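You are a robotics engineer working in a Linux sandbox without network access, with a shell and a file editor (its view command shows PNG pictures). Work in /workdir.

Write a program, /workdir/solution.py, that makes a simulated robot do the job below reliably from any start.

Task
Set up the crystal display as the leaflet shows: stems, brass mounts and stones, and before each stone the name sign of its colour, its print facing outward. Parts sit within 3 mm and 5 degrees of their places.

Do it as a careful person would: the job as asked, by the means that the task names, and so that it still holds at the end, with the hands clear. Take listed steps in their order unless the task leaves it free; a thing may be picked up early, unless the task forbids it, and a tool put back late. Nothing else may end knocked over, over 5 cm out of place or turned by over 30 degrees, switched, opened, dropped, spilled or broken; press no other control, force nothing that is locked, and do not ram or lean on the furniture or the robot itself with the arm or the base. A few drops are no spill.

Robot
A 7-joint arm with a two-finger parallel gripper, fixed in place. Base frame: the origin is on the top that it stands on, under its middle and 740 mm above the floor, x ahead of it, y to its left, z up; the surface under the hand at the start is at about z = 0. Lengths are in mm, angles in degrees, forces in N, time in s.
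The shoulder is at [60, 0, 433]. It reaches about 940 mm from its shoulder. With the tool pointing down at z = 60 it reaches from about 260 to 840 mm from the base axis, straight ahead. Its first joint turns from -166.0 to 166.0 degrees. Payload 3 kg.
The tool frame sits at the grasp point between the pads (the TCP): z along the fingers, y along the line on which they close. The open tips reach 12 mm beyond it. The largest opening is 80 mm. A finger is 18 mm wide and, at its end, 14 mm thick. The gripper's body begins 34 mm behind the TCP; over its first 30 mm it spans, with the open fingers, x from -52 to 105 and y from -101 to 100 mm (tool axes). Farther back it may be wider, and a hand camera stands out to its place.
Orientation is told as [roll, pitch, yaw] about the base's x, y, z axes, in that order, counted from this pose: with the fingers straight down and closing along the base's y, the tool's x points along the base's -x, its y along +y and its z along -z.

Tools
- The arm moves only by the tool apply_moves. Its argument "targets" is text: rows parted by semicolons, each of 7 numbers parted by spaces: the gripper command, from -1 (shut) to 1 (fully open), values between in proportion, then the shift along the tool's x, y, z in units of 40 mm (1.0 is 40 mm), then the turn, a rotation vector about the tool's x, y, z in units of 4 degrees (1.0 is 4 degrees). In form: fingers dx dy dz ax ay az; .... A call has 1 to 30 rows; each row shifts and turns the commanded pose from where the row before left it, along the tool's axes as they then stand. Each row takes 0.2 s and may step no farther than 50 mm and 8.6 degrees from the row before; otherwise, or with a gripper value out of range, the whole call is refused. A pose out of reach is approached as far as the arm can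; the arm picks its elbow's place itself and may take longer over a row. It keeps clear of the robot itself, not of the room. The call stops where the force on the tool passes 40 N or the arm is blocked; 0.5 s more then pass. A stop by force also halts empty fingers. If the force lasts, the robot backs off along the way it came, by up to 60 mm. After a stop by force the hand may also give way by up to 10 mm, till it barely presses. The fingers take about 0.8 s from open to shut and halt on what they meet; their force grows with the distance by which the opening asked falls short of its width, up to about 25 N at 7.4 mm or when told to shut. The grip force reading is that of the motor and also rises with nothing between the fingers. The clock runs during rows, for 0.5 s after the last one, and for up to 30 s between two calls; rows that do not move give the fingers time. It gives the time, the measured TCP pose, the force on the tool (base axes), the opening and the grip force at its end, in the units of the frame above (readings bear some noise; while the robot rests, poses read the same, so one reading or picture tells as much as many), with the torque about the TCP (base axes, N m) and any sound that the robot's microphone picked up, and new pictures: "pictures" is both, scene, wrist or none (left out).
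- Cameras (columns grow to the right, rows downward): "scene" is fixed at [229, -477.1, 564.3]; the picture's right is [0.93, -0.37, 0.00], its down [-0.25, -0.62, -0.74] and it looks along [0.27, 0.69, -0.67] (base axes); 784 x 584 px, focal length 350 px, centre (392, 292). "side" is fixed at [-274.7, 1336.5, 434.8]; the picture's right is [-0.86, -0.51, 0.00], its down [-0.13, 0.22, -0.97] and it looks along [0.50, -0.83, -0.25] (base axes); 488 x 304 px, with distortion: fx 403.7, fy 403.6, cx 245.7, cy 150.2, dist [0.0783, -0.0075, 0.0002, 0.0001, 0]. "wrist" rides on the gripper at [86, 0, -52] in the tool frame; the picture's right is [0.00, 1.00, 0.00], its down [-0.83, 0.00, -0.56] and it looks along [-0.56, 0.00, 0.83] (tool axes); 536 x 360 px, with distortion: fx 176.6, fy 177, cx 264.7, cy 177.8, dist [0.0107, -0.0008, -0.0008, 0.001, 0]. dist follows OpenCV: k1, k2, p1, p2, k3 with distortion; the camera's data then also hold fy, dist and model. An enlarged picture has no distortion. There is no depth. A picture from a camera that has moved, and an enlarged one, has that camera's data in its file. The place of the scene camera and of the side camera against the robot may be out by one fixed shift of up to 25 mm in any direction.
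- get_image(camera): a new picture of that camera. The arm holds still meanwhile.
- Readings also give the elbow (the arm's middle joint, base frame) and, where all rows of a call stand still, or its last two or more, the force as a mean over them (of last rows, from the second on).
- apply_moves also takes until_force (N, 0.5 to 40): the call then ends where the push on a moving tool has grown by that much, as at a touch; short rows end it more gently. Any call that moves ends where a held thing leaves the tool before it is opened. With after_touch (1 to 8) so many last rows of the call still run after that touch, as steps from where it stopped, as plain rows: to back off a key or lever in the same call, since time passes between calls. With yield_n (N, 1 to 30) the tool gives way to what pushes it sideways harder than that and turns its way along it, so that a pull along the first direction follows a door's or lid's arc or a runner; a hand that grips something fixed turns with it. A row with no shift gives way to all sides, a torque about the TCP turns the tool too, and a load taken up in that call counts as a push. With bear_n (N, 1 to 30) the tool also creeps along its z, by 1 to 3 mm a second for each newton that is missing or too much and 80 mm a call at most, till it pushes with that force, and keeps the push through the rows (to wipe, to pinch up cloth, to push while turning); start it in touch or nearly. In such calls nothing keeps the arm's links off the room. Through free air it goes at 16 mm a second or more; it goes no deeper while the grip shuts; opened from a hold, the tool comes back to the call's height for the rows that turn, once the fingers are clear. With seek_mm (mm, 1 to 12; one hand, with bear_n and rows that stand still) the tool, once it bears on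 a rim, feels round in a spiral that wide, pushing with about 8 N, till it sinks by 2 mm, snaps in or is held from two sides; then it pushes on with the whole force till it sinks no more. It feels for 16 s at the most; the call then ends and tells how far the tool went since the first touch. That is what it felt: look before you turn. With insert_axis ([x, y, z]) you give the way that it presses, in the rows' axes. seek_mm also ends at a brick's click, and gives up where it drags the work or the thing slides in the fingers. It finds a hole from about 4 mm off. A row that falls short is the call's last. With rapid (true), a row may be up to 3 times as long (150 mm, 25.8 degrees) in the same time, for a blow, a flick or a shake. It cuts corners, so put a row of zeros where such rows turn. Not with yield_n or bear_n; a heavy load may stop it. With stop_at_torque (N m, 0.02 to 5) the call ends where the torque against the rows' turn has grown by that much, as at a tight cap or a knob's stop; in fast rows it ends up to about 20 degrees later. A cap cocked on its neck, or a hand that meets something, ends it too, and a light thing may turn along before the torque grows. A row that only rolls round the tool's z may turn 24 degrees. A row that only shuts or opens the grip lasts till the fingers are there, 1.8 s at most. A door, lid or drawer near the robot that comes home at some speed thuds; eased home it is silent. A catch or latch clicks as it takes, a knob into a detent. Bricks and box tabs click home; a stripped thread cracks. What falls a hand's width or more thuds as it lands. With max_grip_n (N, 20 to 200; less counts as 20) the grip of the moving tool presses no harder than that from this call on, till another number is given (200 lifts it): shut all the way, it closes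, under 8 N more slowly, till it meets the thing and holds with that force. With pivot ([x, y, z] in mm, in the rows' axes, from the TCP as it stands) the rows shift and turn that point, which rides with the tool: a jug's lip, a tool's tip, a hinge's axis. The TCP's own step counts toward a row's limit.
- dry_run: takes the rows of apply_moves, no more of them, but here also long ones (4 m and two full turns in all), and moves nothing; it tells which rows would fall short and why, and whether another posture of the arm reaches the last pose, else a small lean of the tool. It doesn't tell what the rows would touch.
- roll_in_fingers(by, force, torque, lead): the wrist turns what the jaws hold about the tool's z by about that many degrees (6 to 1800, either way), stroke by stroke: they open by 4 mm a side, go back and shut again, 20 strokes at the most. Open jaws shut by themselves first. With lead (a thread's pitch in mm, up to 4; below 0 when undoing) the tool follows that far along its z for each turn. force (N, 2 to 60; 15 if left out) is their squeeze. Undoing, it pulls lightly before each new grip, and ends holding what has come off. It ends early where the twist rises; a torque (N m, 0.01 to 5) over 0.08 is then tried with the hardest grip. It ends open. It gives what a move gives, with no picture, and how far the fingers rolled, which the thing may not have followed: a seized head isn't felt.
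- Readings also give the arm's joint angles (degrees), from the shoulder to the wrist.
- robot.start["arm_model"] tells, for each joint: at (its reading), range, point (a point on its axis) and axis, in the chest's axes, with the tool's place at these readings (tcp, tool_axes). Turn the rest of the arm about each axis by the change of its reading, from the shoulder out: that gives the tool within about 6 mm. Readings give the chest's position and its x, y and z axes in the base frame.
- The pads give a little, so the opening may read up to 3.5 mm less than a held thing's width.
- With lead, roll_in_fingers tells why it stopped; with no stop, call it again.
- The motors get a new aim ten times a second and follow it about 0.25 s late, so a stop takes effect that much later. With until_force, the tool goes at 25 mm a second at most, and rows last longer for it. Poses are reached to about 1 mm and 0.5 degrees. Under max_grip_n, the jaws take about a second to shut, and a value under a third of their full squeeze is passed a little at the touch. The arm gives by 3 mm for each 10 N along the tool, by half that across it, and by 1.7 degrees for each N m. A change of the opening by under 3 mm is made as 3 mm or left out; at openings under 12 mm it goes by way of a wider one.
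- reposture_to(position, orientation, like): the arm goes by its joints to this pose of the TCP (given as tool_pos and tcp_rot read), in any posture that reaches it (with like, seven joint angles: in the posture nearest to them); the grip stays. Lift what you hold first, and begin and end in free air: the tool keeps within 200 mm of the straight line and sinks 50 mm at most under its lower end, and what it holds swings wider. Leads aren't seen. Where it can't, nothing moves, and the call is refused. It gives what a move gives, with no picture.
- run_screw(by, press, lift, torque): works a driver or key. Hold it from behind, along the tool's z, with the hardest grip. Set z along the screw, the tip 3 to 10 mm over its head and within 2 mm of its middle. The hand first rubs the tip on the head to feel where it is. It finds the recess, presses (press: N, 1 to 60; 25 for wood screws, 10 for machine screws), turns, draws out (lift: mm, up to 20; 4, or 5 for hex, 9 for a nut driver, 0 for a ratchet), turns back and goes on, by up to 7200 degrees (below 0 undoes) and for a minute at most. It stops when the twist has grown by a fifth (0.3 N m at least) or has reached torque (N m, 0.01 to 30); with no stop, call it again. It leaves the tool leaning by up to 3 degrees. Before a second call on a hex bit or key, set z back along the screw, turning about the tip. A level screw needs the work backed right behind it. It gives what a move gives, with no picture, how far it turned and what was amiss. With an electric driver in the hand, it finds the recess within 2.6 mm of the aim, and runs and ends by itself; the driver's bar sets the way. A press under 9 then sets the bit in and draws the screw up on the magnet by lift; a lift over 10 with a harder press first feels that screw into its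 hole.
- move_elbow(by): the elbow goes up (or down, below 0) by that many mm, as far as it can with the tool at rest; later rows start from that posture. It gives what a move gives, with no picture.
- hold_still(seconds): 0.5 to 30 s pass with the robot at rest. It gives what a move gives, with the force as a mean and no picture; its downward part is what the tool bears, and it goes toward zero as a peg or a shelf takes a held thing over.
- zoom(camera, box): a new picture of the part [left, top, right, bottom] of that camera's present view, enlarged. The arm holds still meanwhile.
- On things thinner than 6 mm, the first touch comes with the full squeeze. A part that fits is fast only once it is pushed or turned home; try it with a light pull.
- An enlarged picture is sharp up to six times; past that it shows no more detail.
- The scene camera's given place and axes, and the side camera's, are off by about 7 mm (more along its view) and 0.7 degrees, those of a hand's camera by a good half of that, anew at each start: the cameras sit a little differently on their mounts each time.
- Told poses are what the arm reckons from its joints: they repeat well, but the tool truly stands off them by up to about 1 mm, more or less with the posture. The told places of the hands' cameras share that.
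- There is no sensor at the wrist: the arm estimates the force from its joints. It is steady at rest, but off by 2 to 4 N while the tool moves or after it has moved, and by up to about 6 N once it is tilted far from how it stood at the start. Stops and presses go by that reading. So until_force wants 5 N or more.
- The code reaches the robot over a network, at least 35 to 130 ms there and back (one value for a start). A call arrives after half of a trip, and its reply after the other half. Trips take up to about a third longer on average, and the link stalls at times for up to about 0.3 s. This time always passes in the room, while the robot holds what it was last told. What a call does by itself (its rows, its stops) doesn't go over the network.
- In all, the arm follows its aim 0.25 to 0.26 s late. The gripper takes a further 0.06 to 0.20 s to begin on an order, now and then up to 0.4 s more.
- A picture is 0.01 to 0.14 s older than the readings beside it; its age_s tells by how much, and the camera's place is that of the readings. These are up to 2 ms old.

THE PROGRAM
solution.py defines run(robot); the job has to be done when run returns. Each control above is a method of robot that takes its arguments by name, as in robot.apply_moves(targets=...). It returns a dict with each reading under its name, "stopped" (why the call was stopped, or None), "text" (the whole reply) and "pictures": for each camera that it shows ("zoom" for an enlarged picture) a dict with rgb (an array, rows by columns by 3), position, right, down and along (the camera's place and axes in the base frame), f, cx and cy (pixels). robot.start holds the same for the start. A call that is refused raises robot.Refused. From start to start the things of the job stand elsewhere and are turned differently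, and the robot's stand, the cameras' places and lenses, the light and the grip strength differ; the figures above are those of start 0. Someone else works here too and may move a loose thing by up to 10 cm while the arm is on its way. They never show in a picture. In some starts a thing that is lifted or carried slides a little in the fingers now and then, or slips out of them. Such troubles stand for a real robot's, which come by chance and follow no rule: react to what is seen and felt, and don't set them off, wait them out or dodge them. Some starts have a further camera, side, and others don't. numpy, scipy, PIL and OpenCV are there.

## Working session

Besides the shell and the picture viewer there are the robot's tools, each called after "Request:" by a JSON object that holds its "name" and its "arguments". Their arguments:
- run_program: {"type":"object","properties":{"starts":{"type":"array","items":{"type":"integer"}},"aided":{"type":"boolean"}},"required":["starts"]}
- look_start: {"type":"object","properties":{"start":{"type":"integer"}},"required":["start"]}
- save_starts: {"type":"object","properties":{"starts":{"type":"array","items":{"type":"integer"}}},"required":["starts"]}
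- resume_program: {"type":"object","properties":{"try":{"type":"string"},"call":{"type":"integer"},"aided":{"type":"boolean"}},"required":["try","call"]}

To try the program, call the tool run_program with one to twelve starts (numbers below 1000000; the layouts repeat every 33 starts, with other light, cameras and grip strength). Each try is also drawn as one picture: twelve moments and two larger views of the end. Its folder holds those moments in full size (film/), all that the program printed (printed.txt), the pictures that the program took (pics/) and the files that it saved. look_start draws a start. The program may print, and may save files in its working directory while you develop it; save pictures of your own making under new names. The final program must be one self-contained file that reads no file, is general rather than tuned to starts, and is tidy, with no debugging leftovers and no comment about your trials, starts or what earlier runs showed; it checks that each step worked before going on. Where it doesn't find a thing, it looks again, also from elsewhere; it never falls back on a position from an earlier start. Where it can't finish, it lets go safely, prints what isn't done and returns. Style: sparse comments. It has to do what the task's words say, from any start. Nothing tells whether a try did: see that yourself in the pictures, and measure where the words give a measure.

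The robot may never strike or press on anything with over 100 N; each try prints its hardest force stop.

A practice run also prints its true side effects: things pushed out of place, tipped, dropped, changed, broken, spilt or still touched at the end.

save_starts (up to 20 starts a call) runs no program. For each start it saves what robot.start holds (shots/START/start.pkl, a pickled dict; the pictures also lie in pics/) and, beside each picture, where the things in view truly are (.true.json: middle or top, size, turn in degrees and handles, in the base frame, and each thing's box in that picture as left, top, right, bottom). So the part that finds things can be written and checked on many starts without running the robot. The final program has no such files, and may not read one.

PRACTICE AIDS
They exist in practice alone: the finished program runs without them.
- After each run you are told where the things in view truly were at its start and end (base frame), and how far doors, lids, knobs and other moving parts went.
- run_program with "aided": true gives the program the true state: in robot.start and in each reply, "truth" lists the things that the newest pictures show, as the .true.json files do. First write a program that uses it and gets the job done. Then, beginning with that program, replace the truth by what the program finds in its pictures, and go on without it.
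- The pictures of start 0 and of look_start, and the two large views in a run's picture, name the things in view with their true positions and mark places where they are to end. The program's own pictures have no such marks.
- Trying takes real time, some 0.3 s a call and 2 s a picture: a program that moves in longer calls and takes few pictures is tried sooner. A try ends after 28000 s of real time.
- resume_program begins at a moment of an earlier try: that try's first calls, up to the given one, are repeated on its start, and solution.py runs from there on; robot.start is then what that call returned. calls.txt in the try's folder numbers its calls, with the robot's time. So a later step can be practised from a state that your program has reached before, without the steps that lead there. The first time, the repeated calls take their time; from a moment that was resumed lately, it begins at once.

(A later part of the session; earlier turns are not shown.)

```bash
cd /workdir; ls; wc -l src/*.py dev/*.py
```

```text
dev
mk.sh
pics
runs
shots
solution.py
src
start0
   157 src/10_kin.py
   120 src/20_view.py
   185 src/30_shapes.py
   127 src/40_fit.py
   108 src/45_layout.py
   199 src/47_scene.py
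    37 src/48_leaflet.py
   203 src/50_plan.py
   208 src/55_grasp.py
    80 src/60_arm.py
   301 src/70_job.py
   239 src/80_build.py
   251 src/90_run.py
    18 dev/chk.py
    25 dev/dims.py
    25 dev/dims2.py
    39 dev/e10.py
     7 dev/e2.py
    31 dev/e3.py
    25 dev/e4.py
    52 dev/e5.py
     6 dev/e6.py
    17 dev/e7.py
    18 dev/e8.py
    33 dev/e9.py
    16 dev/k0.py
    43 dev/lib.py
    52 dev/log.py
    30 dev/log2.py
    10 dev/mkworlds.py
    52 dev/pfit.py
     9 dev/sheet.py
    13 dev/show.py
    18 dev/t1.py
     8 dev/t10.py
     4 dev/t11.py
    29 dev/t12.py
    11 dev/t13.py
    24 dev/t14.py
    19 dev/t15.py
    23 dev/t16.py
     5 dev/t17.py
    25 dev/t18.py
     5 dev/t19.py
    15 dev/t2.py
     3 dev/t20.py
    18 dev/t21.py
    27 dev/t3.py
    33 dev/t4.py
    10 dev/t5.py
    22 dev/t6.py
     8 dev/t7.py
    22 dev/t8.py
     4 dev/t9.py
    18 dev/tri.py
    18 dev/truthlog.py
    39 dev/x1.py
  3144 total
```

```bash
cd /workdir; cat src/00*.py 2>/dev/null; cat src/10_kin.py src/20_view.py src/30_shapes.py
```

```text
import contextlib
import itertools
from typing import NamedTuple

import cv2
import numpy as np
from scipy import ndimage, optimize, signal
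from scipy.spatial import ConvexHull
from scipy.spatial.transform import Rotation

# ---------------------------------------------------------------- poses

X, Y, Z = np.eye(3)
DOWN = np.diag([-1.0, 1.0, -1.0])


def unit(v):
    v = np.asarray(v, float)
    return v / np.maximum(np.linalg.norm(v, axis=-1, keepdims=True), 1e-12)


def turn(axis, deg):
    return Rotation.from_rotvec(np.asarray(axis, float) * deg, degrees=True).as_matrix()


def pose(p=(0, 0, 0), R=None):
    T = np.eye(4)
    T[:3, 3] = p
    if R is not None:
        T[:3, :3] = R
    return T


def upright(x, y, z=0.0, yaw=0.0):
    return pose((x, y, z), turn(Z, yaw))


def inv(T):
    return pose(-T[:3, :3].T @ T[:3, 3], T[:3, :3].T)


def apply(T, pts):
    return np.asarray(pts, float) @ T[:3, :3].T + T[:3, 3]


def shifted(T, d):
    return pose(T[:3, 3] + d, T[:3, :3])


def twist(v):
    """Pose from a shift in mm and a rotation vector in degrees."""
    return pose(v[:3], turn(v[3:], 1.0))


def rotvec(R):
    return Rotation.from_matrix(R).as_rotvec(degrees=True)


def yaw_of(T):
    return np.degrees(np.arctan2(T[1, 0], T[0, 0]))


def angle(a, b):
    return np.degrees(np.arccos(np.clip(unit(a) @ unit(b), -1, 1)))


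def wrap(deg, period=360.0):
    return (deg + period / 2) % period - period / 2


# ---------------------------------------------------------------- arm kinematics

SHOULDER = np.array([60.0, 0.0, 433.0])
LINKS = [(0, 0, 0), (0, 0, -90), (0, 316, 90), (82.5, 0, 90), (-82.5, 384, -90), (0, 0, 90), (88, 207, 90)]
JOINT_MIN = np.array([-164.0, -70, -164, 6, -164, -33, -209])
JOINT_MAX = np.array([164.0, 99, 164, 174, 164, 179, 119])
JOINT_SIGN = np.array([1, 1, 1, -1, 1, -1, 1])
JOINT_ZERO = np.array([0, 0, 0, 0, 0, 180, 0])
FLIP = np.diag([-1.0, -1.0, 1.0])
QUARTER = {0: np.eye(3), 90: turn(X, 90).round(), -90: turn(X, -90).round()}


def about_z(rad):
    R = np.zeros(np.shape(rad) + (3, 3))
    R[..., 0, 0] = R[..., 1, 1] = np.cos(rad)
    R[..., 1, 0] = np.sin(rad)
    R[..., 0, 1] = -R[..., 1, 0]
    R[..., 2, 2] = 1
    return R


def link_frames(q):
    """Origins (n, 7, 3) and axes (n, 7, 3, 3) of the links; the last is the tool."""
    t = np.radians(np.atleast_2d(q) * JOINT_SIGN + JOINT_ZERO)
    p, R = np.tile(SHOULDER, (len(t), 1)), np.tile(np.eye(3), (len(t), 1, 1))
    origins, axes = [], []
    for k, (a, d, alpha) in enumerate(LINKS):
        p = p + a * R[:, :, 0]
        R = R @ QUARTER[alpha] @ about_z(t[:, k])
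        p = p + d * R[:, :, 2]
        origins.append(p)
        axes.append(R)
    axes[-1] = axes[-1] @ FLIP
    return np.stack(origins, 1), np.stack(axes, 1)


def tool_pose(q):
    p, R = link_frames(q)
    return pose(p[0, 6], R[0, 6])


def joint_room(q):
    return np.minimum(q - JOINT_MIN, JOINT_MAX - q)


def postures(T, step=3.0):
    """All joint sets that reach a tool pose, sampled over the last joint."""
    q7 = np.radians(np.tile(np.arange(JOINT_MIN[6], JOINT_MAX[6], step), 2))
    branch = np.repeat([1, -1], len(q7) // 2)
    R6 = T[:3, :3] @ FLIP @ about_z(-q7) @ QUARTER[-90]
    V = T[:3, 3] - 207 * T[:3, 2] - 88 * R6[:, :, 0] - SHOULDER
    upper, fore = np.hypot(82.5, 316), np.hypot(82.5, 384)
    bend = ((V ** 2).sum(1) - upper ** 2 - fore ** 2) / (2 * upper * fore)
    q4 = -np.arccos(np.clip(bend, -1, 1)) - np.arctan2(82.5, 316) - np.arctan2(82.5, 384)
    vx = 82.5 * np.cos(q4) + 316 * np.sin(q4) - 82.5
    vy = -82.5 * np.sin(q4) + 316 * np.cos(q4) + 384
    V6 = np.einsum('nij,ni->nj', R6, V)
    ratio = vy / np.maximum(np.hypot(V6[:, 0], V6[:, 1]), 1e-9)
    q6 = np.arctan2(V6[:, 0], V6[:, 1]) + branch * np.arccos(np.clip(ratio, -1, 1))
    R5 = R6 @ about_z(-q6) @ QUARTER[-90]
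    V5 = np.einsum('nij,ni->nj', R5, V)
    q5 = np.arctan2(-V5[:, 1] * np.sign(vx), V5[:, 0] * np.sign(vx))
    R3 = R5 @ about_z(-q5) @ QUARTER[90] @ about_z(-q4) @ QUARTER[-90]
    found = []
    for s in (1, -1):
        q1 = np.arctan2(s * R3[:, 1, 2], s * R3[:, 0, 2])
        q2 = s * np.arccos(np.clip(R3[:, 2, 2], -1, 1))
        q3 = np.arctan2(s * R3[:, 2, 1], -s * R3[:, 2, 0])
        q = (np.degrees(np.stack([q1, q2, q3, q4, q5, q6, q7], 1)) - JOINT_ZERO) * JOINT_SIGN
        q[:, :6] = wrap(q[:, :6])
        found.append(q[(abs(bend) < 1) & (abs(ratio) < 1) & (joint_room(q).min(1) > 0)])
    return np.concatenate(found)


def track(q, T, rounds=5):
    """Carries joint sets to a nearby tool pose by the least joint motion; also gives the miss in mm."""
    q = np.atleast_2d(q).astype(float)
    for k in range(rounds + 1):
        p, R = link_frames(q)
        spin = Rotation.from_matrix(T[:3, :3] @ R[:, 6].transpose(0, 2, 1)).as_rotvec()
        error = np.concatenate([T[:3, 3] - p[:, 6], 300 * spin], 1)
        if k == rounds or abs(error).max() < 0.02:
            return q, np.linalg.norm(error, axis=1)
        axis = R[:, :, :, 2] * JOINT_SIGN[:, None]
        J = np.concatenate([np.cross(axis, p[:, 6:] - p), 300 * axis], 2)
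        pull = np.linalg.solve(J.transpose(0, 2, 1) @ J + 9 * np.eye(6), error[..., None])
        q = np.clip(q + np.clip(np.degrees(J @ pull)[..., 0], -20, 20), JOINT_MIN, JOINT_MAX)


# ---------------------------------------------------------------- pictures

CAMERA = pose((86, 0, -52), np.stack([Y, unit([-0.8262, 0, -0.5634]), unit([-0.5634, 0, 0.8262])], 1))


class Block(NamedTuple):
    """A box, or a cylinder about its z, by its pose and half sizes."""
    T: np.ndarray
    half: np.ndarray
    round: bool = False

    def moved(self, T):
        return self._replace(T=T @ self.T)

    def grown(self, by):
        return self._replace(half=self.half + by)

    def distance(self, pts):
        c = abs((pts - self.T[:3, 3]) @ self.T[:3, :3])
        if self.round:
            out = np.stack([np.hypot(c[..., 0], c[..., 1]), c[..., 2]], -1) - self.half[1:]
        else:
            out = c - self.half
        return np.sqrt((np.maximum(out, 0) ** 2).sum(-1)) + np.minimum(out.max(-1), 0)

    def hides(self, eye, pts):
        o = (eye - self.T[:3, 3]) @ self.T[:3, :3]
        d = (pts - eye) @ self.T[:3, :3]
        d = np.where(abs(d) < 1e-9, 1e-9, d)
        a, b = (-self.half - o) / d, (self.half - o) / d
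        near, far = np.minimum(a, b).max(-1), np.maximum(a, b).min(-1)
        if self.round:
            dd = (d[..., :2] ** 2).sum(-1)
            mid = -(d[..., :2] @ o[:2]) / dd
            span = np.sqrt(np.maximum(mid ** 2 - (o[:2] @ o[:2] - self.half[0] ** 2) / dd, 0))
            near, far = np.maximum(near, mid - span), np.minimum(far, mid + span)
        return (near < far) & (near < 1) & (far > 0)


def box(low, high):
    low, high = np.array(low, float), np.array(high, float)
    return Block(pose((low + high) / 2), (high - low) / 2)


def under(z):
    return box((-3000, -3000, -100), (3000, 3000, z))


def drum(radius, low, high, x=0.0, y=0.0):
    return Block(pose((x, y, (low + high) / 2)), np.array([radius, radius, (high - low) / 2]), True)


def hand_blocks(opening):
    blocks = [box((-23, -104, -100), (23, 104, -32))]
    for s in (-1, 1):
        blocks.append(Block(pose((0, s * (opening / 2 + 7.5), 2.5)), np.array([10.0, 8, 10])))
        blocks.append(Block(pose((0, s * (opening / 2 + 16), -21)), np.array([11.5, 12, 14])))
    return blocks


class View:
    """A picture of the wrist camera, with the pose it was taken from."""

    def __init__(self, picture, tool, opening):
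        self.rgb = np.ascontiguousarray(picture['rgb'])
        axes = np.stack([picture['right'], picture['down'], picture['along']], 1)
        self.told = pose(picture['position'], Rotation.from_matrix(axes).as_matrix())
        self.focal = np.array([picture['f'], picture.get('fy', picture['f'])], float)
        self.centre = np.array([picture['cx'], picture['cy']], float) - 0.5
        self.dist = np.array(picture.get('dist', np.zeros(5)), float)
        self.size = np.array(self.rgb.shape[1::-1])
        self.tool, self.opening = tool, opening
        self.smooth = cv2.GaussianBlur(self.rgb.astype(np.float32), (0, 0), 0.7)
        self.mount(np.eye(4))

    def mount(self, error):
        self.T = self.told @ error
        self.eye = self.T[:3, 3]
        return self

    def project(self, pts):
        c = (pts - self.eye) @ self.T[:3, :3]
        n = c[..., :2] / np.maximum(c[..., 2:], 1e-3)
        if self.dist.any():
            k1, k2, p1, p2, _ = self.dist
            x, y = np.clip(n[..., 0], -3, 3), np.clip(n[..., 1], -3, 3)
            r2 = x * x + y * y
            k = 1 + k1 * r2 + k2 * r2 * r2
            n = np.stack([x * k + 2 * p1 * x * y + p2 * (r2 + 2 * x * x),
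                          y * k + p1 * (r2 + 2 * y * y) + 2 * p2 * x * y], -1)
        return np.clip(n * self.focal + self.centre, -2e4, 2e4)

    def rays(self, uv):
        K = np.array([[self.focal[0], 0, self.centre[0]], [0, self.focal[1], self.centre[1]], [0, 0, 1]])
        n = cv2.undistortPoints(np.asarray(uv, float).reshape(-1, 1, 2), K, self.dist).reshape(-1, 2)
        return unit(np.c_[n, np.ones(len(n))]) @ self.T[:3, :3].T

    def on_level(self, uv, z):
        d = self.rays(uv)
        return self.eye + d * (z - self.eye[2]) / np.minimum(d[:, 2:], -1e-3)

    def inside(self, uv, border=1):
        return ((uv >= border) & (uv <= self.size - 1 - border)).all(-1)

    def sees(self, pts, blocks=()):
        seen = self.inside(self.project(pts), 2)
        for block in [b.moved(self.tool) for b in hand_blocks(self.opening)] + list(blocks):
            seen &= ~block.hides(self.eye, pts)
        return seen

    def sample(self, uv, image=None):
        image = self.smooth if image is None else image
        flat = uv.reshape(-1, uv.shape[-2], 2).astype(np.float32)
        out = cv2.remap(image, flat, None, cv2.INTER_LINEAR, borderMode=cv2.BORDER_REPLICATE)
        return out.reshape(uv.shape[:-1] + image.shape[2:])

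    def colours(self, pts):
        return self.sample(self.project(pts))


# ---------------------------------------------------------------- shapes

def ring(radius, z, sides=48, x=0.0, y=0.0, phase=0.0):
    a = np.radians(phase + np.arange(sides) * 360 / sides)
    return np.stack([x + radius * np.cos(a), y + radius * np.sin(a), np.full(sides, float(z))], 1)


def lathe(profile, sides=48, phase=0.0):
    return np.concatenate([ring(r, z, sides if r else 1, phase=phase) for r, z in profile])


def frame(x0, x1, y0, y1, z):
    return np.array([[x0, y0, z], [x1, y0, z], [x1, y1, z], [x0, y1, z]], float)


def corners(block):
    x, y, z = block.half
    return apply(block.T, np.concatenate([frame(-x, x, -y, y, -z), frame(-x, x, -y, y, z)]))


class Shape:
    """Convex bodies and loops drawn on upward faces, with the blocks that enclose them."""

    def __init__(self, bodies, blocks, loops=(), crease=0.5):
        self.bodies, self.blocks, self.planes = bodies, blocks, []
        edges = []
        for points in bodies:
            hull = ConvexHull(points)
            face, side = np.nonzero(hull.neighbors > np.arange(len(hull.simplices))[:, None])
            n1, n2 = hull.equations[face, :3], hull.equations[hull.neighbors[face, side], :3]
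            a, b = (points[hull.simplices[face, (side + k) % 3]] for k in (1, 2))
            fold = (n1 * n2).sum(1)
            edges.append(np.c_[a, b, n1, n2, crease * (fold < 0.93)][fold < 0.99999])
            self.planes.append(np.unique(hull.equations.round(5), axis=0))
        for loop in loops:
            edges.append(np.c_[loop, np.roll(loop, 1, 0), np.tile([0, 0, 1, 0, 0, 1, 1], (len(loop), 1))])
        self.edges = np.concatenate(edges)
        self.points = np.concatenate(bodies)
        self.height = self.points[:, 2].max()
        self.middle = (self.points.min(0) + self.points.max(0)) / 2
        self.radius = np.linalg.norm(self.points - self.middle, axis=1).max()

    def hides(self, eye, pts):
        hidden = np.zeros(len(pts), bool)
        for planes in self.planes:
            slope = (pts - eye) @ planes[:, :3].T
            cut = -(planes[:, :3] @ eye + planes[:, 3] + 0.15) / np.where(abs(slope) < 1e-9, 1e-9, slope)
            near, far = np.where(slope < 0, cut, 0).max(1), np.where(slope < 0, 1, cut).min(1)
            hidden |= near < np.minimum(far, 1)
        return hidden

    def outline(self, eye, spacing):
        """Points, directions and weights of the edges seen from eye (all in the shape's frame)."""
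        e = self.edges
        front = [((eye - e[:, :3]) * e[:, k:k + 3]).sum(1) > 0 for k in (6, 9)]
        worth = np.where(front[0] != front[1], 1.0, (front[0] & front[1]) * e[:, 12])
        e, worth = e[worth > 0], worth[worth > 0]
        count = np.ceil(np.linalg.norm(e[:, 3:6] - e[:, :3], axis=1) / spacing).astype(int)
        part = (np.arange(count.sum()) - np.repeat(count.cumsum() - count, count) + 0.5) / np.repeat(count, count)
        e, worth, count = (np.repeat(v, count, 0) for v in (e, worth, count))
        run = e[:, 3:6] - e[:, :3]
        pts = e[:, :3] + part[:, None] * run
        way = unit(np.where(e[:, 12:] > 0, run, np.cross(e[:, 6:9] + e[:, 9:12], eye - pts)))
        weight = worth * np.linalg.norm(np.cross(way, unit(eye - pts)), axis=1) * abs((run * way).sum(1)) / count
        keep = weight > 0.02
        if len(self.planes) > 1:
            keep &= ~self.hides(eye, pts)
        return pts[keep], way[keep], weight[keep]


def slab(depth, length, low, high, loops=()):
    block = box((-depth / 2, -length / 2, low), (depth / 2, length / 2, high))
    return Shape([corners(block)], [block], loops)


def stem_shape(length):
    return Shape([lathe([(4, 0), (5, 1), (5, length - 1.2), (4, length)], 32)], [drum(5, 0, length)], crease=0.3)


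def prism(sides, shoulder, height):
    return Shape([lathe([(15.35, 0), (14.55, shoulder), (0, height)], sides)], [drum(15.3, 0, height)])


def egg(radius, middle, half, taper):
    a = np.radians(np.arange(-48, 90, 9.2))
    profile = np.c_[radius * np.cos(a) * (1 - taper * np.sin(a)), middle + half * np.sin(a)]
    bodies = [lathe(list(profile) + [(0, middle + half)], 40), lathe([(15, 0), (15, 6.3)], 40)]
    return Shape(bodies, [drum(radius + 0.3, 6, middle + half), drum(15.2, 0, 6)], crease=0)


# The base's frame: x from its front to its back, y to the left, origin under the middle.
BASE_TOP = 32.0
HOLE_X, SLOT_X = 18.0, -34.0
PLACES = 62.0 * np.arange(2, -3, -1)
BASE = slab(110, 320, 2, BASE_TOP,
            [ring(r, BASE_TOP, 24, HOLE_X, y) for y in PLACES for r in (5.2, 8.5)]
            + [frame(SLOT_X - 2.3, SLOT_X + 2.3, y - 25.3, y + 25.3, BASE_TOP) for y in PLACES])
STEM_RACK = slab(60, 250, 2, 37)
SIGN_RACK = slab(210, 74, 2, 20)
STEM_SEATS = [pose((0, 50 * k, 12)) for k in range(-2, 3)]
SIGN_SEATS = [pose((40 * k, 0, 11)) for k in range(-2, 3)]

MAT_HALF = np.array([378.0, 578.5])
MAT = slab(*2 * MAT_HALF, 0, 0.2)

SHEET_WIDTH, SHEET_HEIGHT, SHEET_LEAN = 424.0, 304.0, 29.5
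SHEET = pose(R=turn(Y, SHEET_LEAN - 90))
LEAFLET = Shape([apply(SHEET, corners(box((0, -SHEET_WIDTH / 2, -1), (SHEET_HEIGHT, SHEET_WIDTH / 2, 0))))],
                [box((0, -SHEET_WIDTH / 2, -120), (SHEET_HEIGHT, SHEET_WIDTH / 2, 0)).moved(SHEET)])

PLATE = box((-200, -135, 70), (150, 215, 100))
STAND = [PLATE, drum(110, 0, 70), drum(35, 100, 1500, -172, 170), drum(75, 100, 245, 60),
         box((-100, -98, 100), (60, 98, 240))]


class Grip(NamedTuple):
    """Where the fingers close: their turn about the part's axis, the spot on the part and its width there.

    The spot lies at pad (across, along) on the fingers; with a drop the part is let go that far above its seat."""
    yaw: float
    height: float
    width: float
    cost: float = 0.0
    aside: float = 0.0
    pad: tuple = (0, 0)
    drop: float = 0.0

    @property
    def spot(self):
        return turn(Z, self.yaw) @ [self.aside, 0, self.height]

    def held(self, tilt):
        """The part's pose in the tool, which leans by the tilt about its closing line."""
        R = turn(Z, self.yaw) @ turn(Y, tilt) @ DOWN
        return inv(pose(self.spot - R @ [self.pad[0], 0, self.pad[1]], R))


class Kind(NamedTuple):
    """A sort of part: its shape, the turns that leave it the same, its grips and how deep it sits in its seat."""
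    name: str
    shape: Shape
    turns: np.ndarray
    grips: list
    depth: float


def every(step):
    return np.arange(0, 360, step, dtype=float)


def with_tips(*grips):
    """The grips, also with the part nearer to the fingers' tips and corners."""
    return [g._replace(pad=pad, cost=g.cost + cost) for g in grips
            for pad, cost in (((0, 0), 0), ((0, 6), 1), ((5, 7), 3), ((-5, 7), 3))]


def sign_grips():
    faces = with_tips(*[Grip(90, 28, 4, 2 * (aside != 0), aside) for aside in (0, -17, 17)])
    ends = [Grip(0, 28, 50, 2.5), Grip(0, 28, 50, 4, pad=(0, 12), drop=9)]
    return [g._replace(yaw=g.yaw + flip) for g in faces + ends for flip in (0, 180)]


def crystal(sides, shoulder, height, grip):
    grips = [Grip(45, grip, 20.9)] if sides == 4 else [Grip(0, grip, 25.6), Grip(90, grip, 29.4, 2.5)]
    return Kind('stone', prism(sides, shoulder, height), every(360 / sides), with_tips(*grips), 6.0)


ANY = every(15)
SIGN = Kind('sign', slab(4, 50, 0, 34), every(360), sign_grips(), 9.0)
STEM_LENGTHS = (60, 60, 90, 90, 120)
STEMS = {n: Kind('stem', stem_shape(n), ANY, [Grip(0, n - h, 10, c) for h, c in ((22, 0), (14, 0.3), (5, 1.5))], 18.0)
         for n in set(STEM_LENGTHS)}
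MOUNT = Kind('mount', Shape([lathe([(19.5, 20), (19.5, 26.2)]), lathe([(12, 0), (12, 20)])],
                            [drum(19.5, 20, 26.2), drum(12, 0, 20)], [ring(16.5, 26.2)]),
             ANY, with_tips(Grip(0, 23, 39)), 12.0)
STONES = {
    'purple': crystal(6, 48, 66, 37),
    'pink': Kind('stone', egg(21.5, 22.3, 21.7, 0), ANY, with_tips(Grip(0, 23, 43)), 6.0),
    'green': Kind('stone', egg(19.8, 30.3, 28, 0.18), ANY, with_tips(Grip(0, 27, 40)), 6.0),
    'blue': crystal(4, 58, 70, 42),
    'yellow': crystal(6, 32, 52, 24),
}
HUES = {'purple': 280, 'pink': 352, 'green': 140, 'blue': 226, 'yellow': 42}
```

```bash
cd /workdir; cat src/40_fit.py src/45_layout.py src/47_scene.py src/48_leaflet.py
```

```text
# ---------------------------------------------------------------- fitting shapes to edges

FREE = np.eye(6)


class Edges:
    """The visible edges of a shape in one view."""

    def __init__(self, shape, T, view, blocks=()):
        eye = apply(inv(T), view.eye)
        spacing = max(shape.radius / 40, 4 * np.linalg.norm(eye - shape.middle) / view.focal[0])
        own, way, weight = shape.outline(eye, spacing)
        pts = apply(T, own)
        keep = view.sees(pts, blocks) & (pts[:, 2] > -5)
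        self.view, self.own, self.weight, pts = view, own[keep], weight[keep], pts[keep]
        self.whole = weight.sum()
        self.uv = view.project(pts)
        self.along = unit(view.project(apply(T, self.own + 0.05 * way[keep])) - self.uv)
        self.normal = self.along[:, ::-1] * [1, -1]
        slope = np.stack([((view.project(pts + 0.05 * T[:3, k]) - self.uv) * self.normal).sum(1) / 0.05
                          for k in range(3)], 1)
        self.jacobian = np.c_[slope, np.radians(np.cross(self.own, slope))]

    def contrast(self, step, count):
        """Edge strength across each edge point, at steps from -count to count."""
        across = np.arange(-count - 1, count + 2)[:, None] * step * self.normal[:, None] + self.uv[:, None]
        colour = sum(self.view.sample(across + t * self.along[:, None]) for t in (-1.5, 0, 1.5)) / 3
        level = ndimage.uniform_filter1d(np.linalg.norm(colour, axis=-1), 11, mode='nearest')
        return np.linalg.norm(colour[:, 2:] - colour[:, :-2], axis=-1) / (level[:, 1:-1] + 40)

    def offsets(self, reach):
        """Offset in pixels to the best edge within reach, and its strength from 0 to 1."""
        count = int(np.ceil(reach)) + 1
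        g = self.contrast(1.0, count)
        mid = g[:, 1:-1]
        peaks = np.where((mid >= g[:, :-2]) & (mid > g[:, 2:]), strength(mid), 0)
        k = (peaks * np.exp(-0.5 * (np.arange(1 - count, count) / reach) ** 2)).argmax(1)
        i = np.arange(len(g))
        a, b, c = g[i, k], g[i, k + 1], g[i, k + 2]
        return k + 1 - count + np.clip(0.5 * (a - c) / np.minimum(a - 2 * b + c, -1e-6), -0.5, 0.5), peaks[i, k]


def strength(contrast):
    return contrast ** 2 / (contrast ** 2 + 0.07 ** 2)


class Fit(NamedTuple):
    T: np.ndarray
    score: float
    seen: float


def edges_in(shape, T, views, blocks):
    return [e for e in (Edges(shape, T, v, blocks) for v in views) if len(e.uv) > 3]


def search(edges, ways, spread, rng):
    """The step within the spread that lays the most edge points on edges."""
    tables, slopes = [], []
    for e in edges:
        J = e.jacobian @ ways.T
        step = max(1.0, np.linalg.norm(J * spread, axis=1).max() * 1.3 / 24)
        table = ndimage.gaussian_filter1d(strength(e.contrast(step, 24)), 0.7)
        tables.append((table - 0.5 * table.mean(1, keepdims=True)) * e.weight[:, None])
        slopes.append(J / step)
    every = max(1, sum(map(len, tables)) // 350)
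    table, J = np.concatenate(tables)[::every], np.concatenate(slopes)[::every]
    table = table / np.concatenate([e.weight for e in edges])[::every].sum()
    steps = np.r_[np.zeros((1, len(spread))), rng.uniform(-1, 1, (400 * len(spread), len(spread)))]
    for k in range(5):
        at = np.clip(np.rint(steps * spread @ J.T).astype(int) + 24, 0, 48)
        score = table[np.arange(len(table)), at].sum(1) - 0.02 * (steps ** 2).mean(1)
        best = steps[np.argsort(-score)[:max(3, 24 >> k)]]
        near = np.repeat(best, 360 // len(best), 0)
        steps = np.r_[best, np.clip(near + rng.normal(0, 0.2 * 0.55 ** k, near.shape), -1.1, 1.1)]
    return best[0] * spread


def fit(shape, T, views, ways, spread, blocks=(), trust=None):
    """Moves a shape along the given twists, by up to about the spread, onto the edges in the views."""
    ways, spread = np.array(ways, float), np.array(spread, float)
    stiff = 1 / np.array(spread if trust is None else trust, float) ** 2
    rng, total = np.random.default_rng(0), np.zeros(len(spread))
    for scale in (1, 0.3, 0.1):
        edges = edges_in(shape, T, views, blocks)
        if not edges or max(abs(e.jacobian @ ways.T * spread * scale).max() for e in edges) < 2.5:
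            break
        step = search(edges, ways, spread * scale, rng)
        T, total = T @ twist(step @ ways), total + step
    for reach in (3.0, 2.0, 1.5, 1.5):
        edges = edges_in(shape, T, views, blocks)
        if not edges:
            return Fit(T, 0.0, 0.0)
        J = np.concatenate([e.jacobian for e in edges]) @ ways.T
        weight = np.concatenate([e.weight for e in edges])
        off, sure = np.concatenate([e.offsets(reach) for e in edges], 1)
        step = np.zeros(len(spread))
        for _ in range(3):
            w = weight / weight.mean() * sure / (1 + ((off - J @ step) / (0.4 * reach)) ** 2) / 4
            step = np.linalg.solve(J.T * w @ J + np.diag(stiff), J.T * w @ off - stiff * total)
        T, total = T @ twist(step @ ways), total + step
    score = weight @ (sure * np.exp(-0.5 * ((off - J @ step) / 1.2) ** 2)) / weight.sum()
    return Fit(T, score, weight.sum() / np.mean([e.whole for e in edges]))


def calibrate(views, poses, error, blocks):
    """The camera's error on its mount and the base's pose, from views in which the base was fitted."""
    terms = []
    for view, T in zip(views, poses):
        e = Edges(BASE, T, view, blocks)
        off, sure = e.offsets(1.5)
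        terms.append((e, e.uv + off[:, None] * e.normal, np.sqrt(sure * e.weight / e.weight.mean())))
    start = upright(*poses[0][:2, 3], 0, yaw_of(poses[0]))

    def residuals(v):
        out = [v[:3] / 6, v[3:6] / 0.8, v[9:] / 0.4]
        for (e, uv, w), slack in zip(terms, v[9:].reshape(-1, 3)):
            pts = apply(start @ upright(*v[6:8], 0, v[8]), e.own) + slack
            miss = ((e.view.mount(twist(v[:6])).project(pts) - uv) * e.normal).sum(1)
            out.append(0.4 * w * np.arctan(miss))
        return np.concatenate(out)

    v = np.r_[error[:3, 3], rotvec(error[:3, :3]), np.zeros(3), np.ravel([T[:3, 3] - start[:3, 3] for T in poses])]
    v = optimize.least_squares(residuals, v, method='lm', max_nfev=3000).x
    return twist(v[:6]), start @ upright(*v[6:8], 0, v[8])


# ---------------------------------------------------------------- the layout of the table

LEVEL = FREE[[0, 1, 5]]


def level_grid(T, x_range, y_range, z, cell):
    x, y = np.meshgrid(np.arange(*x_range, cell), np.arange(*y_range, cell), indexing='ij')
    return apply(T, np.stack([x, y, np.full(x.shape, float(z))], -1))


def mat_grid(table, z, cell, border=0.0):
    return level_grid(table, *[(border - h, h - border) for h in MAT_HALF], z, cell)


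def mosaic(views, pts, blocks):
    """Colours of a grid of points, mostly from the steepest view, and which of them were seen."""
    total, weight = np.zeros(pts.shape), np.zeros(pts.shape[:2])
    for view in views:
        w = view.sees(pts, blocks) * unit(view.eye - pts)[..., 2] ** 20
        total += w[..., None] * view.colours(pts)
        weight += w
    return total / np.maximum(weight, 1e-30)[..., None], weight > 0


def mat_colour(rgb):
    """The colour of the dark, grey mat among some pixels."""
    rgb = rgb.reshape(-1, 3)
    dark = rgb[rgb.max(1) <= np.percentile(rgb.max(1), 45)]
    spread = np.ptp(dark, axis=1) / (dark.max(1) + 10)
    return np.median(dark[spread <= np.percentile(spread, 60)], 0)


def stands_out(rgb, mat):
    """0 on the mat, 1 where a pixel is brighter or more coloured than it."""
    level = np.log((rgb + 8) / (mat + 8))
    return np.clip(np.maximum((level.max(-1) - 0.6) / 0.35, (np.ptp(level, axis=-1) - 0.18) / 0.2), 0, 1)


def matches(image, pts, allowed, pattern, size, yaws, count):
    """Level poses at which a pattern, a function of x and y, best matches a grid's values."""
    step = pts[1, 0] - pts[0, 0]
    cell = np.linalg.norm(step)
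    x, y = np.meshgrid(*[np.arange(-int(size / cell), int(size / cell) + 1) * cell] * 2, indexing='ij')
    scores = []
    for c, s in zip(np.cos(np.radians(yaws)), np.sin(np.radians(yaws))):
        kernel = np.float32(pattern(c * x + s * y, c * y - s * x))
        scores.append(cv2.filter2D(np.float32(image), -1, kernel, borderType=cv2.BORDER_CONSTANT))
    top, which = np.where(allowed, np.max(scores, 0), -9), np.argmax(scores, 0)
    found = []
    for _ in range(count):
        i = np.unravel_index(top.argmax(), top.shape)
        found.append(upright(*pts[i][:2], 0, np.degrees(np.arctan2(step[1], step[0])) + yaws[which[i]]))
        top[np.linalg.norm(pts - pts[i], axis=-1) < 30] = -9
    return found


def rectangle(half, depth):
    def pattern(x, y):
        out = np.maximum(abs(x) - half[0], abs(y) - half[1])
        inner, border = (out < -2) & (out > -depth), (out > 4) & (out < 18)
        return inner / inner.sum() - border / border.sum()
    return pattern


def find_table(views):
    """The fit of the mat (x toward the wall) and its colour."""
    pts = level_grid(np.eye(4), (-450, 1200), (-1100, 1100), 0, 7.0)
    rgb, seen = mosaic(views, pts, [b.grown(12) for b in STAND])
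    near = np.linalg.norm(pts[..., :2] - SHOULDER[:2], axis=-1)
    mat = mat_colour(rgb[seen & (near < 480)])
    image = seen * (0.5 - stands_out(rgb, mat))
    T, = matches(image, pts, near < 650, rectangle(MAT_HALF, 90), 720, np.arange(-90, 90, 1.5), 1)
    if T[:3, 0] @ T[:3, 3] < 0:
        T = T @ upright(0, 0, 0, 180)
    return fit(MAT, T, views, LEVEL, (9, 9, 1), STAND), mat


def find_leaflet(views, table, mat):
    """The leaflet's fit, from the bright stretch of its lower edge."""
    def pattern(deep, aside):
        aside = abs(aside) - SHEET_WIDTH / 2
        inner = (deep > 2) & (deep < 150) & (aside < -0.3 * deep)
        border = (deep < -2) & (deep > -30) & (aside < 0)
        ends = (abs(deep) < 20) & (aside > 8) & (aside < 40)
        return inner / inner.sum() - 0.6 * border / border.sum() - 0.3 * ends / ends.sum()

    pts = mat_grid(table, 0, 4.0)
    rgb, seen = mosaic(views, pts, STAND)
    level = np.log((rgb + 8) / (mat + 8))
    paper = seen * np.clip((level.min(-1) - 0.4) / 0.3, 0, 1) * np.clip((0.55 - np.ptp(level, axis=-1)) / 0.2, 0, 1)
    return max((fit(LEAFLET, T, views, LEVEL, (15, 25, 4), STAND)
                for T in matches(paper, pts, seen, pattern, 280, np.arange(-21, 22, 3), 2)), key=lambda f: f.score)


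def find_block(shape, views, table, mat, blocks):
    """The fit of a wooden block that stands on the mat, clear of other blocks."""
    half = shape.blocks[0].half
    pts = mat_grid(table, shape.height, 4.0, 20)
    rgb, seen = mosaic(views, pts, [b.grown(3) for b in blocks])
    image = seen * (stands_out(rgb, mat) - 0.3)
    allowed = np.min([b.distance(pts * [1, 1, 0] + 10 * Z) for b in blocks], 0) > half[:2].min() - 5
    allowed = ndimage.binary_erosion(allowed, iterations=2)
    guesses = matches(image, pts, allowed, rectangle(half, 22), np.hypot(*half[:2]) + 24, np.arange(-90, 90, 3), 4)
    fits = [fit(shape, T @ upright(0, 0, 0, t), views, LEVEL, (16, 16, 4), blocks)
            for T in guesses for t in (0, 180)[:1 + (shape is BASE)]]
    return max(fits, key=lambda f: f.score * min(1, f.seen))


# ---------------------------------------------------------------- what stands where

class Thing:
    """A shape at a pose, which is counted from its holder if it sits in one."""

    def __init__(self, shape, T, kind=None, colour=None, holder=None):
        self.shape, self.kind, self.colour = shape, kind, colour
        self.holder, self.local, self.seat = holder, T, T if holder else None
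        self.failed, self.origin, self.trials = [], [], 0

    @property
    def root(self):
        return self.holder.root if self.holder else self

    @property
    def home(self):
        """The pose if it and all under it sit true in their seats."""
        return self.holder.home @ self.seat if self.holder else self.local

    def rests_on(self, other):
        return self is other or bool(self.holder and self.holder.rests_on(other))

    @property
    def T(self):
        return self.holder.T @ self.local if self.holder else self.local

    @T.setter
    def T(self, T):
        self.local = inv(self.holder.T) @ T if self.holder else T

    @property
    def blocks(self):
        return [b.moved(self.T) for b in self.shape.blocks]

    @property
    def points(self):
        return apply(self.T, self.shape.points)

    @property
    def middle(self):
        return apply(self.T, self.shape.middle)

    def __str__(self):
        size = '%d mm ' % self.shape.height if self.kind.name == 'stem' else ''
        return size + (self.colour + ' ' if self.colour else '') + self.kind.name


def hue_and_chroma(rgb, grey):
    level = np.float32((rgb + 6) / (grey + 6))
    hue = cv2.cvtColor(level.reshape(-1, 1, 3), cv2.COLOR_RGB2HSV)[:, 0, 0].reshape(level.shape[:-1])
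    return hue, np.ptp(np.log(level), axis=-1)


def hue_misses(hue):
    return abs(wrap(np.asarray(hue)[..., None] - np.array(list(HUES.values()))))


def silhouette(shape, T, view, corner=(0, 0), size=None):
    mask = np.zeros((view.size if size is None else size)[::-1], np.uint8)
    for body in shape.bodies:
        uv = np.int32(8 * (view.project(apply(T, body)) - corner))
        cv2.fillConvexPoly(mask, cv2.convexHull(uv), 1, shift=3)
    return mask > 0


def rests(kind):
    """The poses in which a part can lie still on a flat top."""
    azimuth = kind.grips[0].yaw + 90
    tilts, centre = np.arange(0, 181, 1.0), kind.shape.points.mean(0)
    leans = [turn(Y, t) @ turn(Z, -azimuth) for t in tilts]
    height = np.array([-((kind.shape.points - centre) @ R[2]).min() for R in leans])
    stable = np.nonzero(height == ndimage.minimum_filter1d(height, 61, mode='mirror'))[0]
    return [pose((0, 0, -(kind.shape.points @ leans[i][2]).min()), leans[i]) for i in stable]


def ways_in(axes, T, picks):
    """Twists of a thing at T that shift it along, or turn it about, the axes of another frame."""
    rel = inv(axes) @ T
    R, p = rel[:3, :3], rel[:3, 3]
    ways = np.block([[R, np.zeros((3, 3))], [np.radians(np.cross(np.eye(3), p)) @ R, R]])
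    return ways[picks]


def level_ways(shape, T):
    return ways_in(pose(apply(T, shape.middle)), T, [0, 1, 5])


class Blob(NamedTuple):
    view: View
    mask: np.ndarray
    filled: np.ndarray
    free: np.ndarray
    colour: str
    uv: np.ndarray
    grain: float

    def overlap(self, shape, T):
        reach = int(95 / self.grain)
        low = np.maximum(self.uv.astype(int) - reach, 0)
        high = np.minimum(self.uv.astype(int) + reach, self.view.size)
        cut = np.s_[low[1]:high[1], low[0]:high[0]]
        drawn = silhouette(shape, T, self.view, low, high - low) & self.free[cut]
        hits = (drawn & self.mask[cut]).sum() * 0.4 + (drawn & self.filled[cut]).sum() * 0.6
        return hits / max((drawn | self.mask[cut]).sum(), 1)


class Scene:
    """The table with its fixed things and the parts found so far."""

    def __init__(self, views):
        table, self.mat = find_table(views)
        self.table, fits = table.T, [table, find_leaflet(views, table.T, self.mat)]
        self.things, self.parts = [Thing(LEAFLET, fits[-1].T)], []
        for shape in (BASE, STEM_RACK, SIGN_RACK):
            fits.append(find_block(shape, views, self.table, self.mat, self.blocks()))
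            self.things.append(Thing(shape, fits[-1].T))
        self.leaflet, self.base, self.stem_rack, self.sign_rack = self.things
        self.scores = [f.score for f in fits]
        self.room = [under(0), box((MAT_HALF[0] + 12, -2000, 0), (2000, 2000, 2000)).moved(self.table)]
        self.low = under(135)

    def blocks(self, *without):
        return STAND + [b for t in self.things + self.parts if t not in without for b in t.blocks]

    @contextlib.contextmanager
    def supposing(self, moves):
        """Puts things, for a while, at other poses or into other holders and seats."""
        before = {thing: (thing.holder, thing.local) for thing in moves}
        for thing, where in moves.items():
            thing.holder, thing.local = where if isinstance(where, tuple) else (None, where)
        try:
            yield
        finally:
            for thing, where in before.items():
                thing.holder, thing.local = where

    def on_mat(self, pts, border=0.0):
        return (abs(apply(inv(self.table), pts)[..., :2]) < MAT_HALF - border).all(-1)

    def bare(self, view):
        """The pixels that should show nothing but the mat."""
        u, v = np.meshgrid(*[np.arange(0, n, 2) + 0.5 for n in view.size])
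        ground = view.on_level(np.c_[u.ravel(), v.ravel()], 0)
        free = self.on_mat(ground, 3)
        free[free] = view.sees(ground[free], [b.grown(3.5) for b in self.blocks()])
        return free.reshape(u.shape).repeat(2, 0).repeat(2, 1)[:view.size[1], :view.size[0]]

    def mat_in(self, view):
        pts = mat_grid(self.table, 0, 12.0, 10).reshape(-1, 3)
        pts = pts[view.sees(pts, self.blocks())]
        return mat_colour(view.colours(pts)) if len(pts) > 30 else self.mat

    def blobs(self, view):
        """Patches on the mat that no known thing accounts for."""
        free = self.bare(view)
        if free.sum() < 400:
            return []
        grey = mat_colour(view.smooth[free])
        hue, chroma = hue_and_chroma(view.smooth, grey)
        bright = ((view.smooth + 6) / (grey + 6)).min(-1) > 2.3
        names = list(HUES)
        which = np.where(chroma > 0.2, hue_misses(hue).argmin(-1), names.index('yellow'))
        filled = ndimage.binary_fill_holes(free & ((chroma > 0.33) | bright))
        found = []
        for k, colour in enumerate(names):
            mask = ndimage.binary_opening(filled & (which == k), np.ones((2, 2)))
            count, labels, stats, middles = cv2.connectedComponentsWithStats(np.uint8(ndimage.binary_fill_holes(mask)))
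            for i in range(1, count):
                grain = np.linalg.norm(view.on_level(middles[i], 20) - view.eye) / view.focal[0]
                if stats[i, cv2.CC_STAT_AREA] > max(12, 260 / grain ** 2):
                    found.append(Blob(view, labels == i, filled, free, colour, middles[i], grain))
        return sorted(found, key=lambda b: -b.mask.sum() * b.grain ** 2)

    def explain(self, blob, views, wanted, lying):
        """The wanted part, as a thing, that fits a blob best, with the score of that fit."""
        guesses = []
        for kind, colour in wanted:
            brass = kind.name != 'stone'
            if blob.colour == colour or (blob.colour == 'yellow' and brass):
                for rest in rests(kind) if lying else [np.eye(4)]:
                    stands = abs(rest[2, 2]) > 0.99
                    period = 360 / len(kind.turns) if stands else 360
                    tries = []
                    for yaw in np.arange(0, period, 15):
                        T = upright(0, 0, 0, yaw) @ rest
                        middle = apply(T, kind.shape.middle)
                        T = shifted(T, blob.view.on_level(blob.uv, middle[2])[0] - middle)
                        tries.append((blob.overlap(kind.shape, T), Thing(kind.shape, T, kind, colour)))
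                    guesses.append(max(tries, key=lambda t: t[0]))
        best = 0.0, None
        for _, thing in sorted(guesses, key=lambda g: -g[0])[:3]:
            near = sorted(views, key=lambda v: np.linalg.norm(v.eye - thing.middle) / v.focal[0])
            near = [v for v in near if v.sees(thing.middle[None], self.blocks())[0]][:3] or [blob.view]
            found = fit(thing.shape, thing.T, near, level_ways(thing.shape, thing.T), (12, 12, 12), self.blocks())
            thing.T = found.T
            best = max(best, (found.score * blob.overlap(thing.shape, found.T), thing), key=lambda b: b[0])
        return best


# ---------------------------------------------------------------- reading the leaflet

def read_design(view, T):
    """Colour and stem length for each place, from the leaflet's view from above and its finished display."""
    pts = level_grid(T @ SHEET, (4, SHEET_HEIGHT / 2 - 12), (6 - SHEET_WIDTH / 2, SHEET_WIDTH / 2 - 6), 0, 0.5)
    pts = pts[::-1, ::-1]
    rgb = view.colours(pts)
    paper = cv2.blur(cv2.dilate(cv2.blur(rgb, (9, 9)), np.ones((121, 61))), (61, 61))
    hue, chroma = hue_and_chroma(rgb, paper)
    ink = view.sees(pts) & ((chroma > 0.25) | (rgb.sum(-1) < 0.6 * paper.sum(-1)))
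    ink = ndimage.binary_opening(ndimage.binary_fill_holes(ndimage.binary_opening(ink, np.ones((4, 4)))))
    count, labels, stats, _ = cv2.connectedComponentsWithStats(np.uint8(ink))
    large = 1 + np.argsort(-stats[1:, cv2.CC_STAT_AREA])[:2]
    if count < 3:
        return None
    figure, plan = sorted(large, key=lambda i: stats[i, 4] / stats[i, 2:4].prod())
    left, top, width, height, _ = stats[plan]
    if abs(width / height - 320 / 110) > 0.4:
        return None
    row = int(top + height * (0.5 - HOLE_X / 110))
    spots = [np.s_[row - 5:row + 6, u - 5:u + 6] for u in np.int32(left + width * (0.5 - PLACES / 320))]
    misses = np.array([np.median(hue_misses(hue[s].ravel()), 0) for s in spots])
    places, picks = optimize.linear_sum_assignment(misses)
    colours = [list(HUES)[k] for k in picks]

    mask = (labels == figure)[:, stats[figure, 0]:stats[figure, 0] + stats[figure, 2]]
    upper, lower = len(mask) - mask.argmax(0), mask[::-1].argmax(0)
    peaks = signal.find_peaks(upper, prominence=15, distance=25)[0]
    if len(peaks) != len(PLACES) or misses[places, picks].max() > 35:
        return None
    front = np.arange(len(lower) // 10, len(lower) * 8 // 10)
    rise = upper[peaks] - np.polyval(np.polyfit(front, lower[front], 1), peaks)
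    stones = np.array([STONES[c].shape.height for c in colours])
    match, lengths = max((np.corrcoef(rise, stones + n)[0, 1], n) for n in itertools.permutations(STEM_LENGTHS))
    return list(zip(colours, lengths)) if match > 0.97 else None
```

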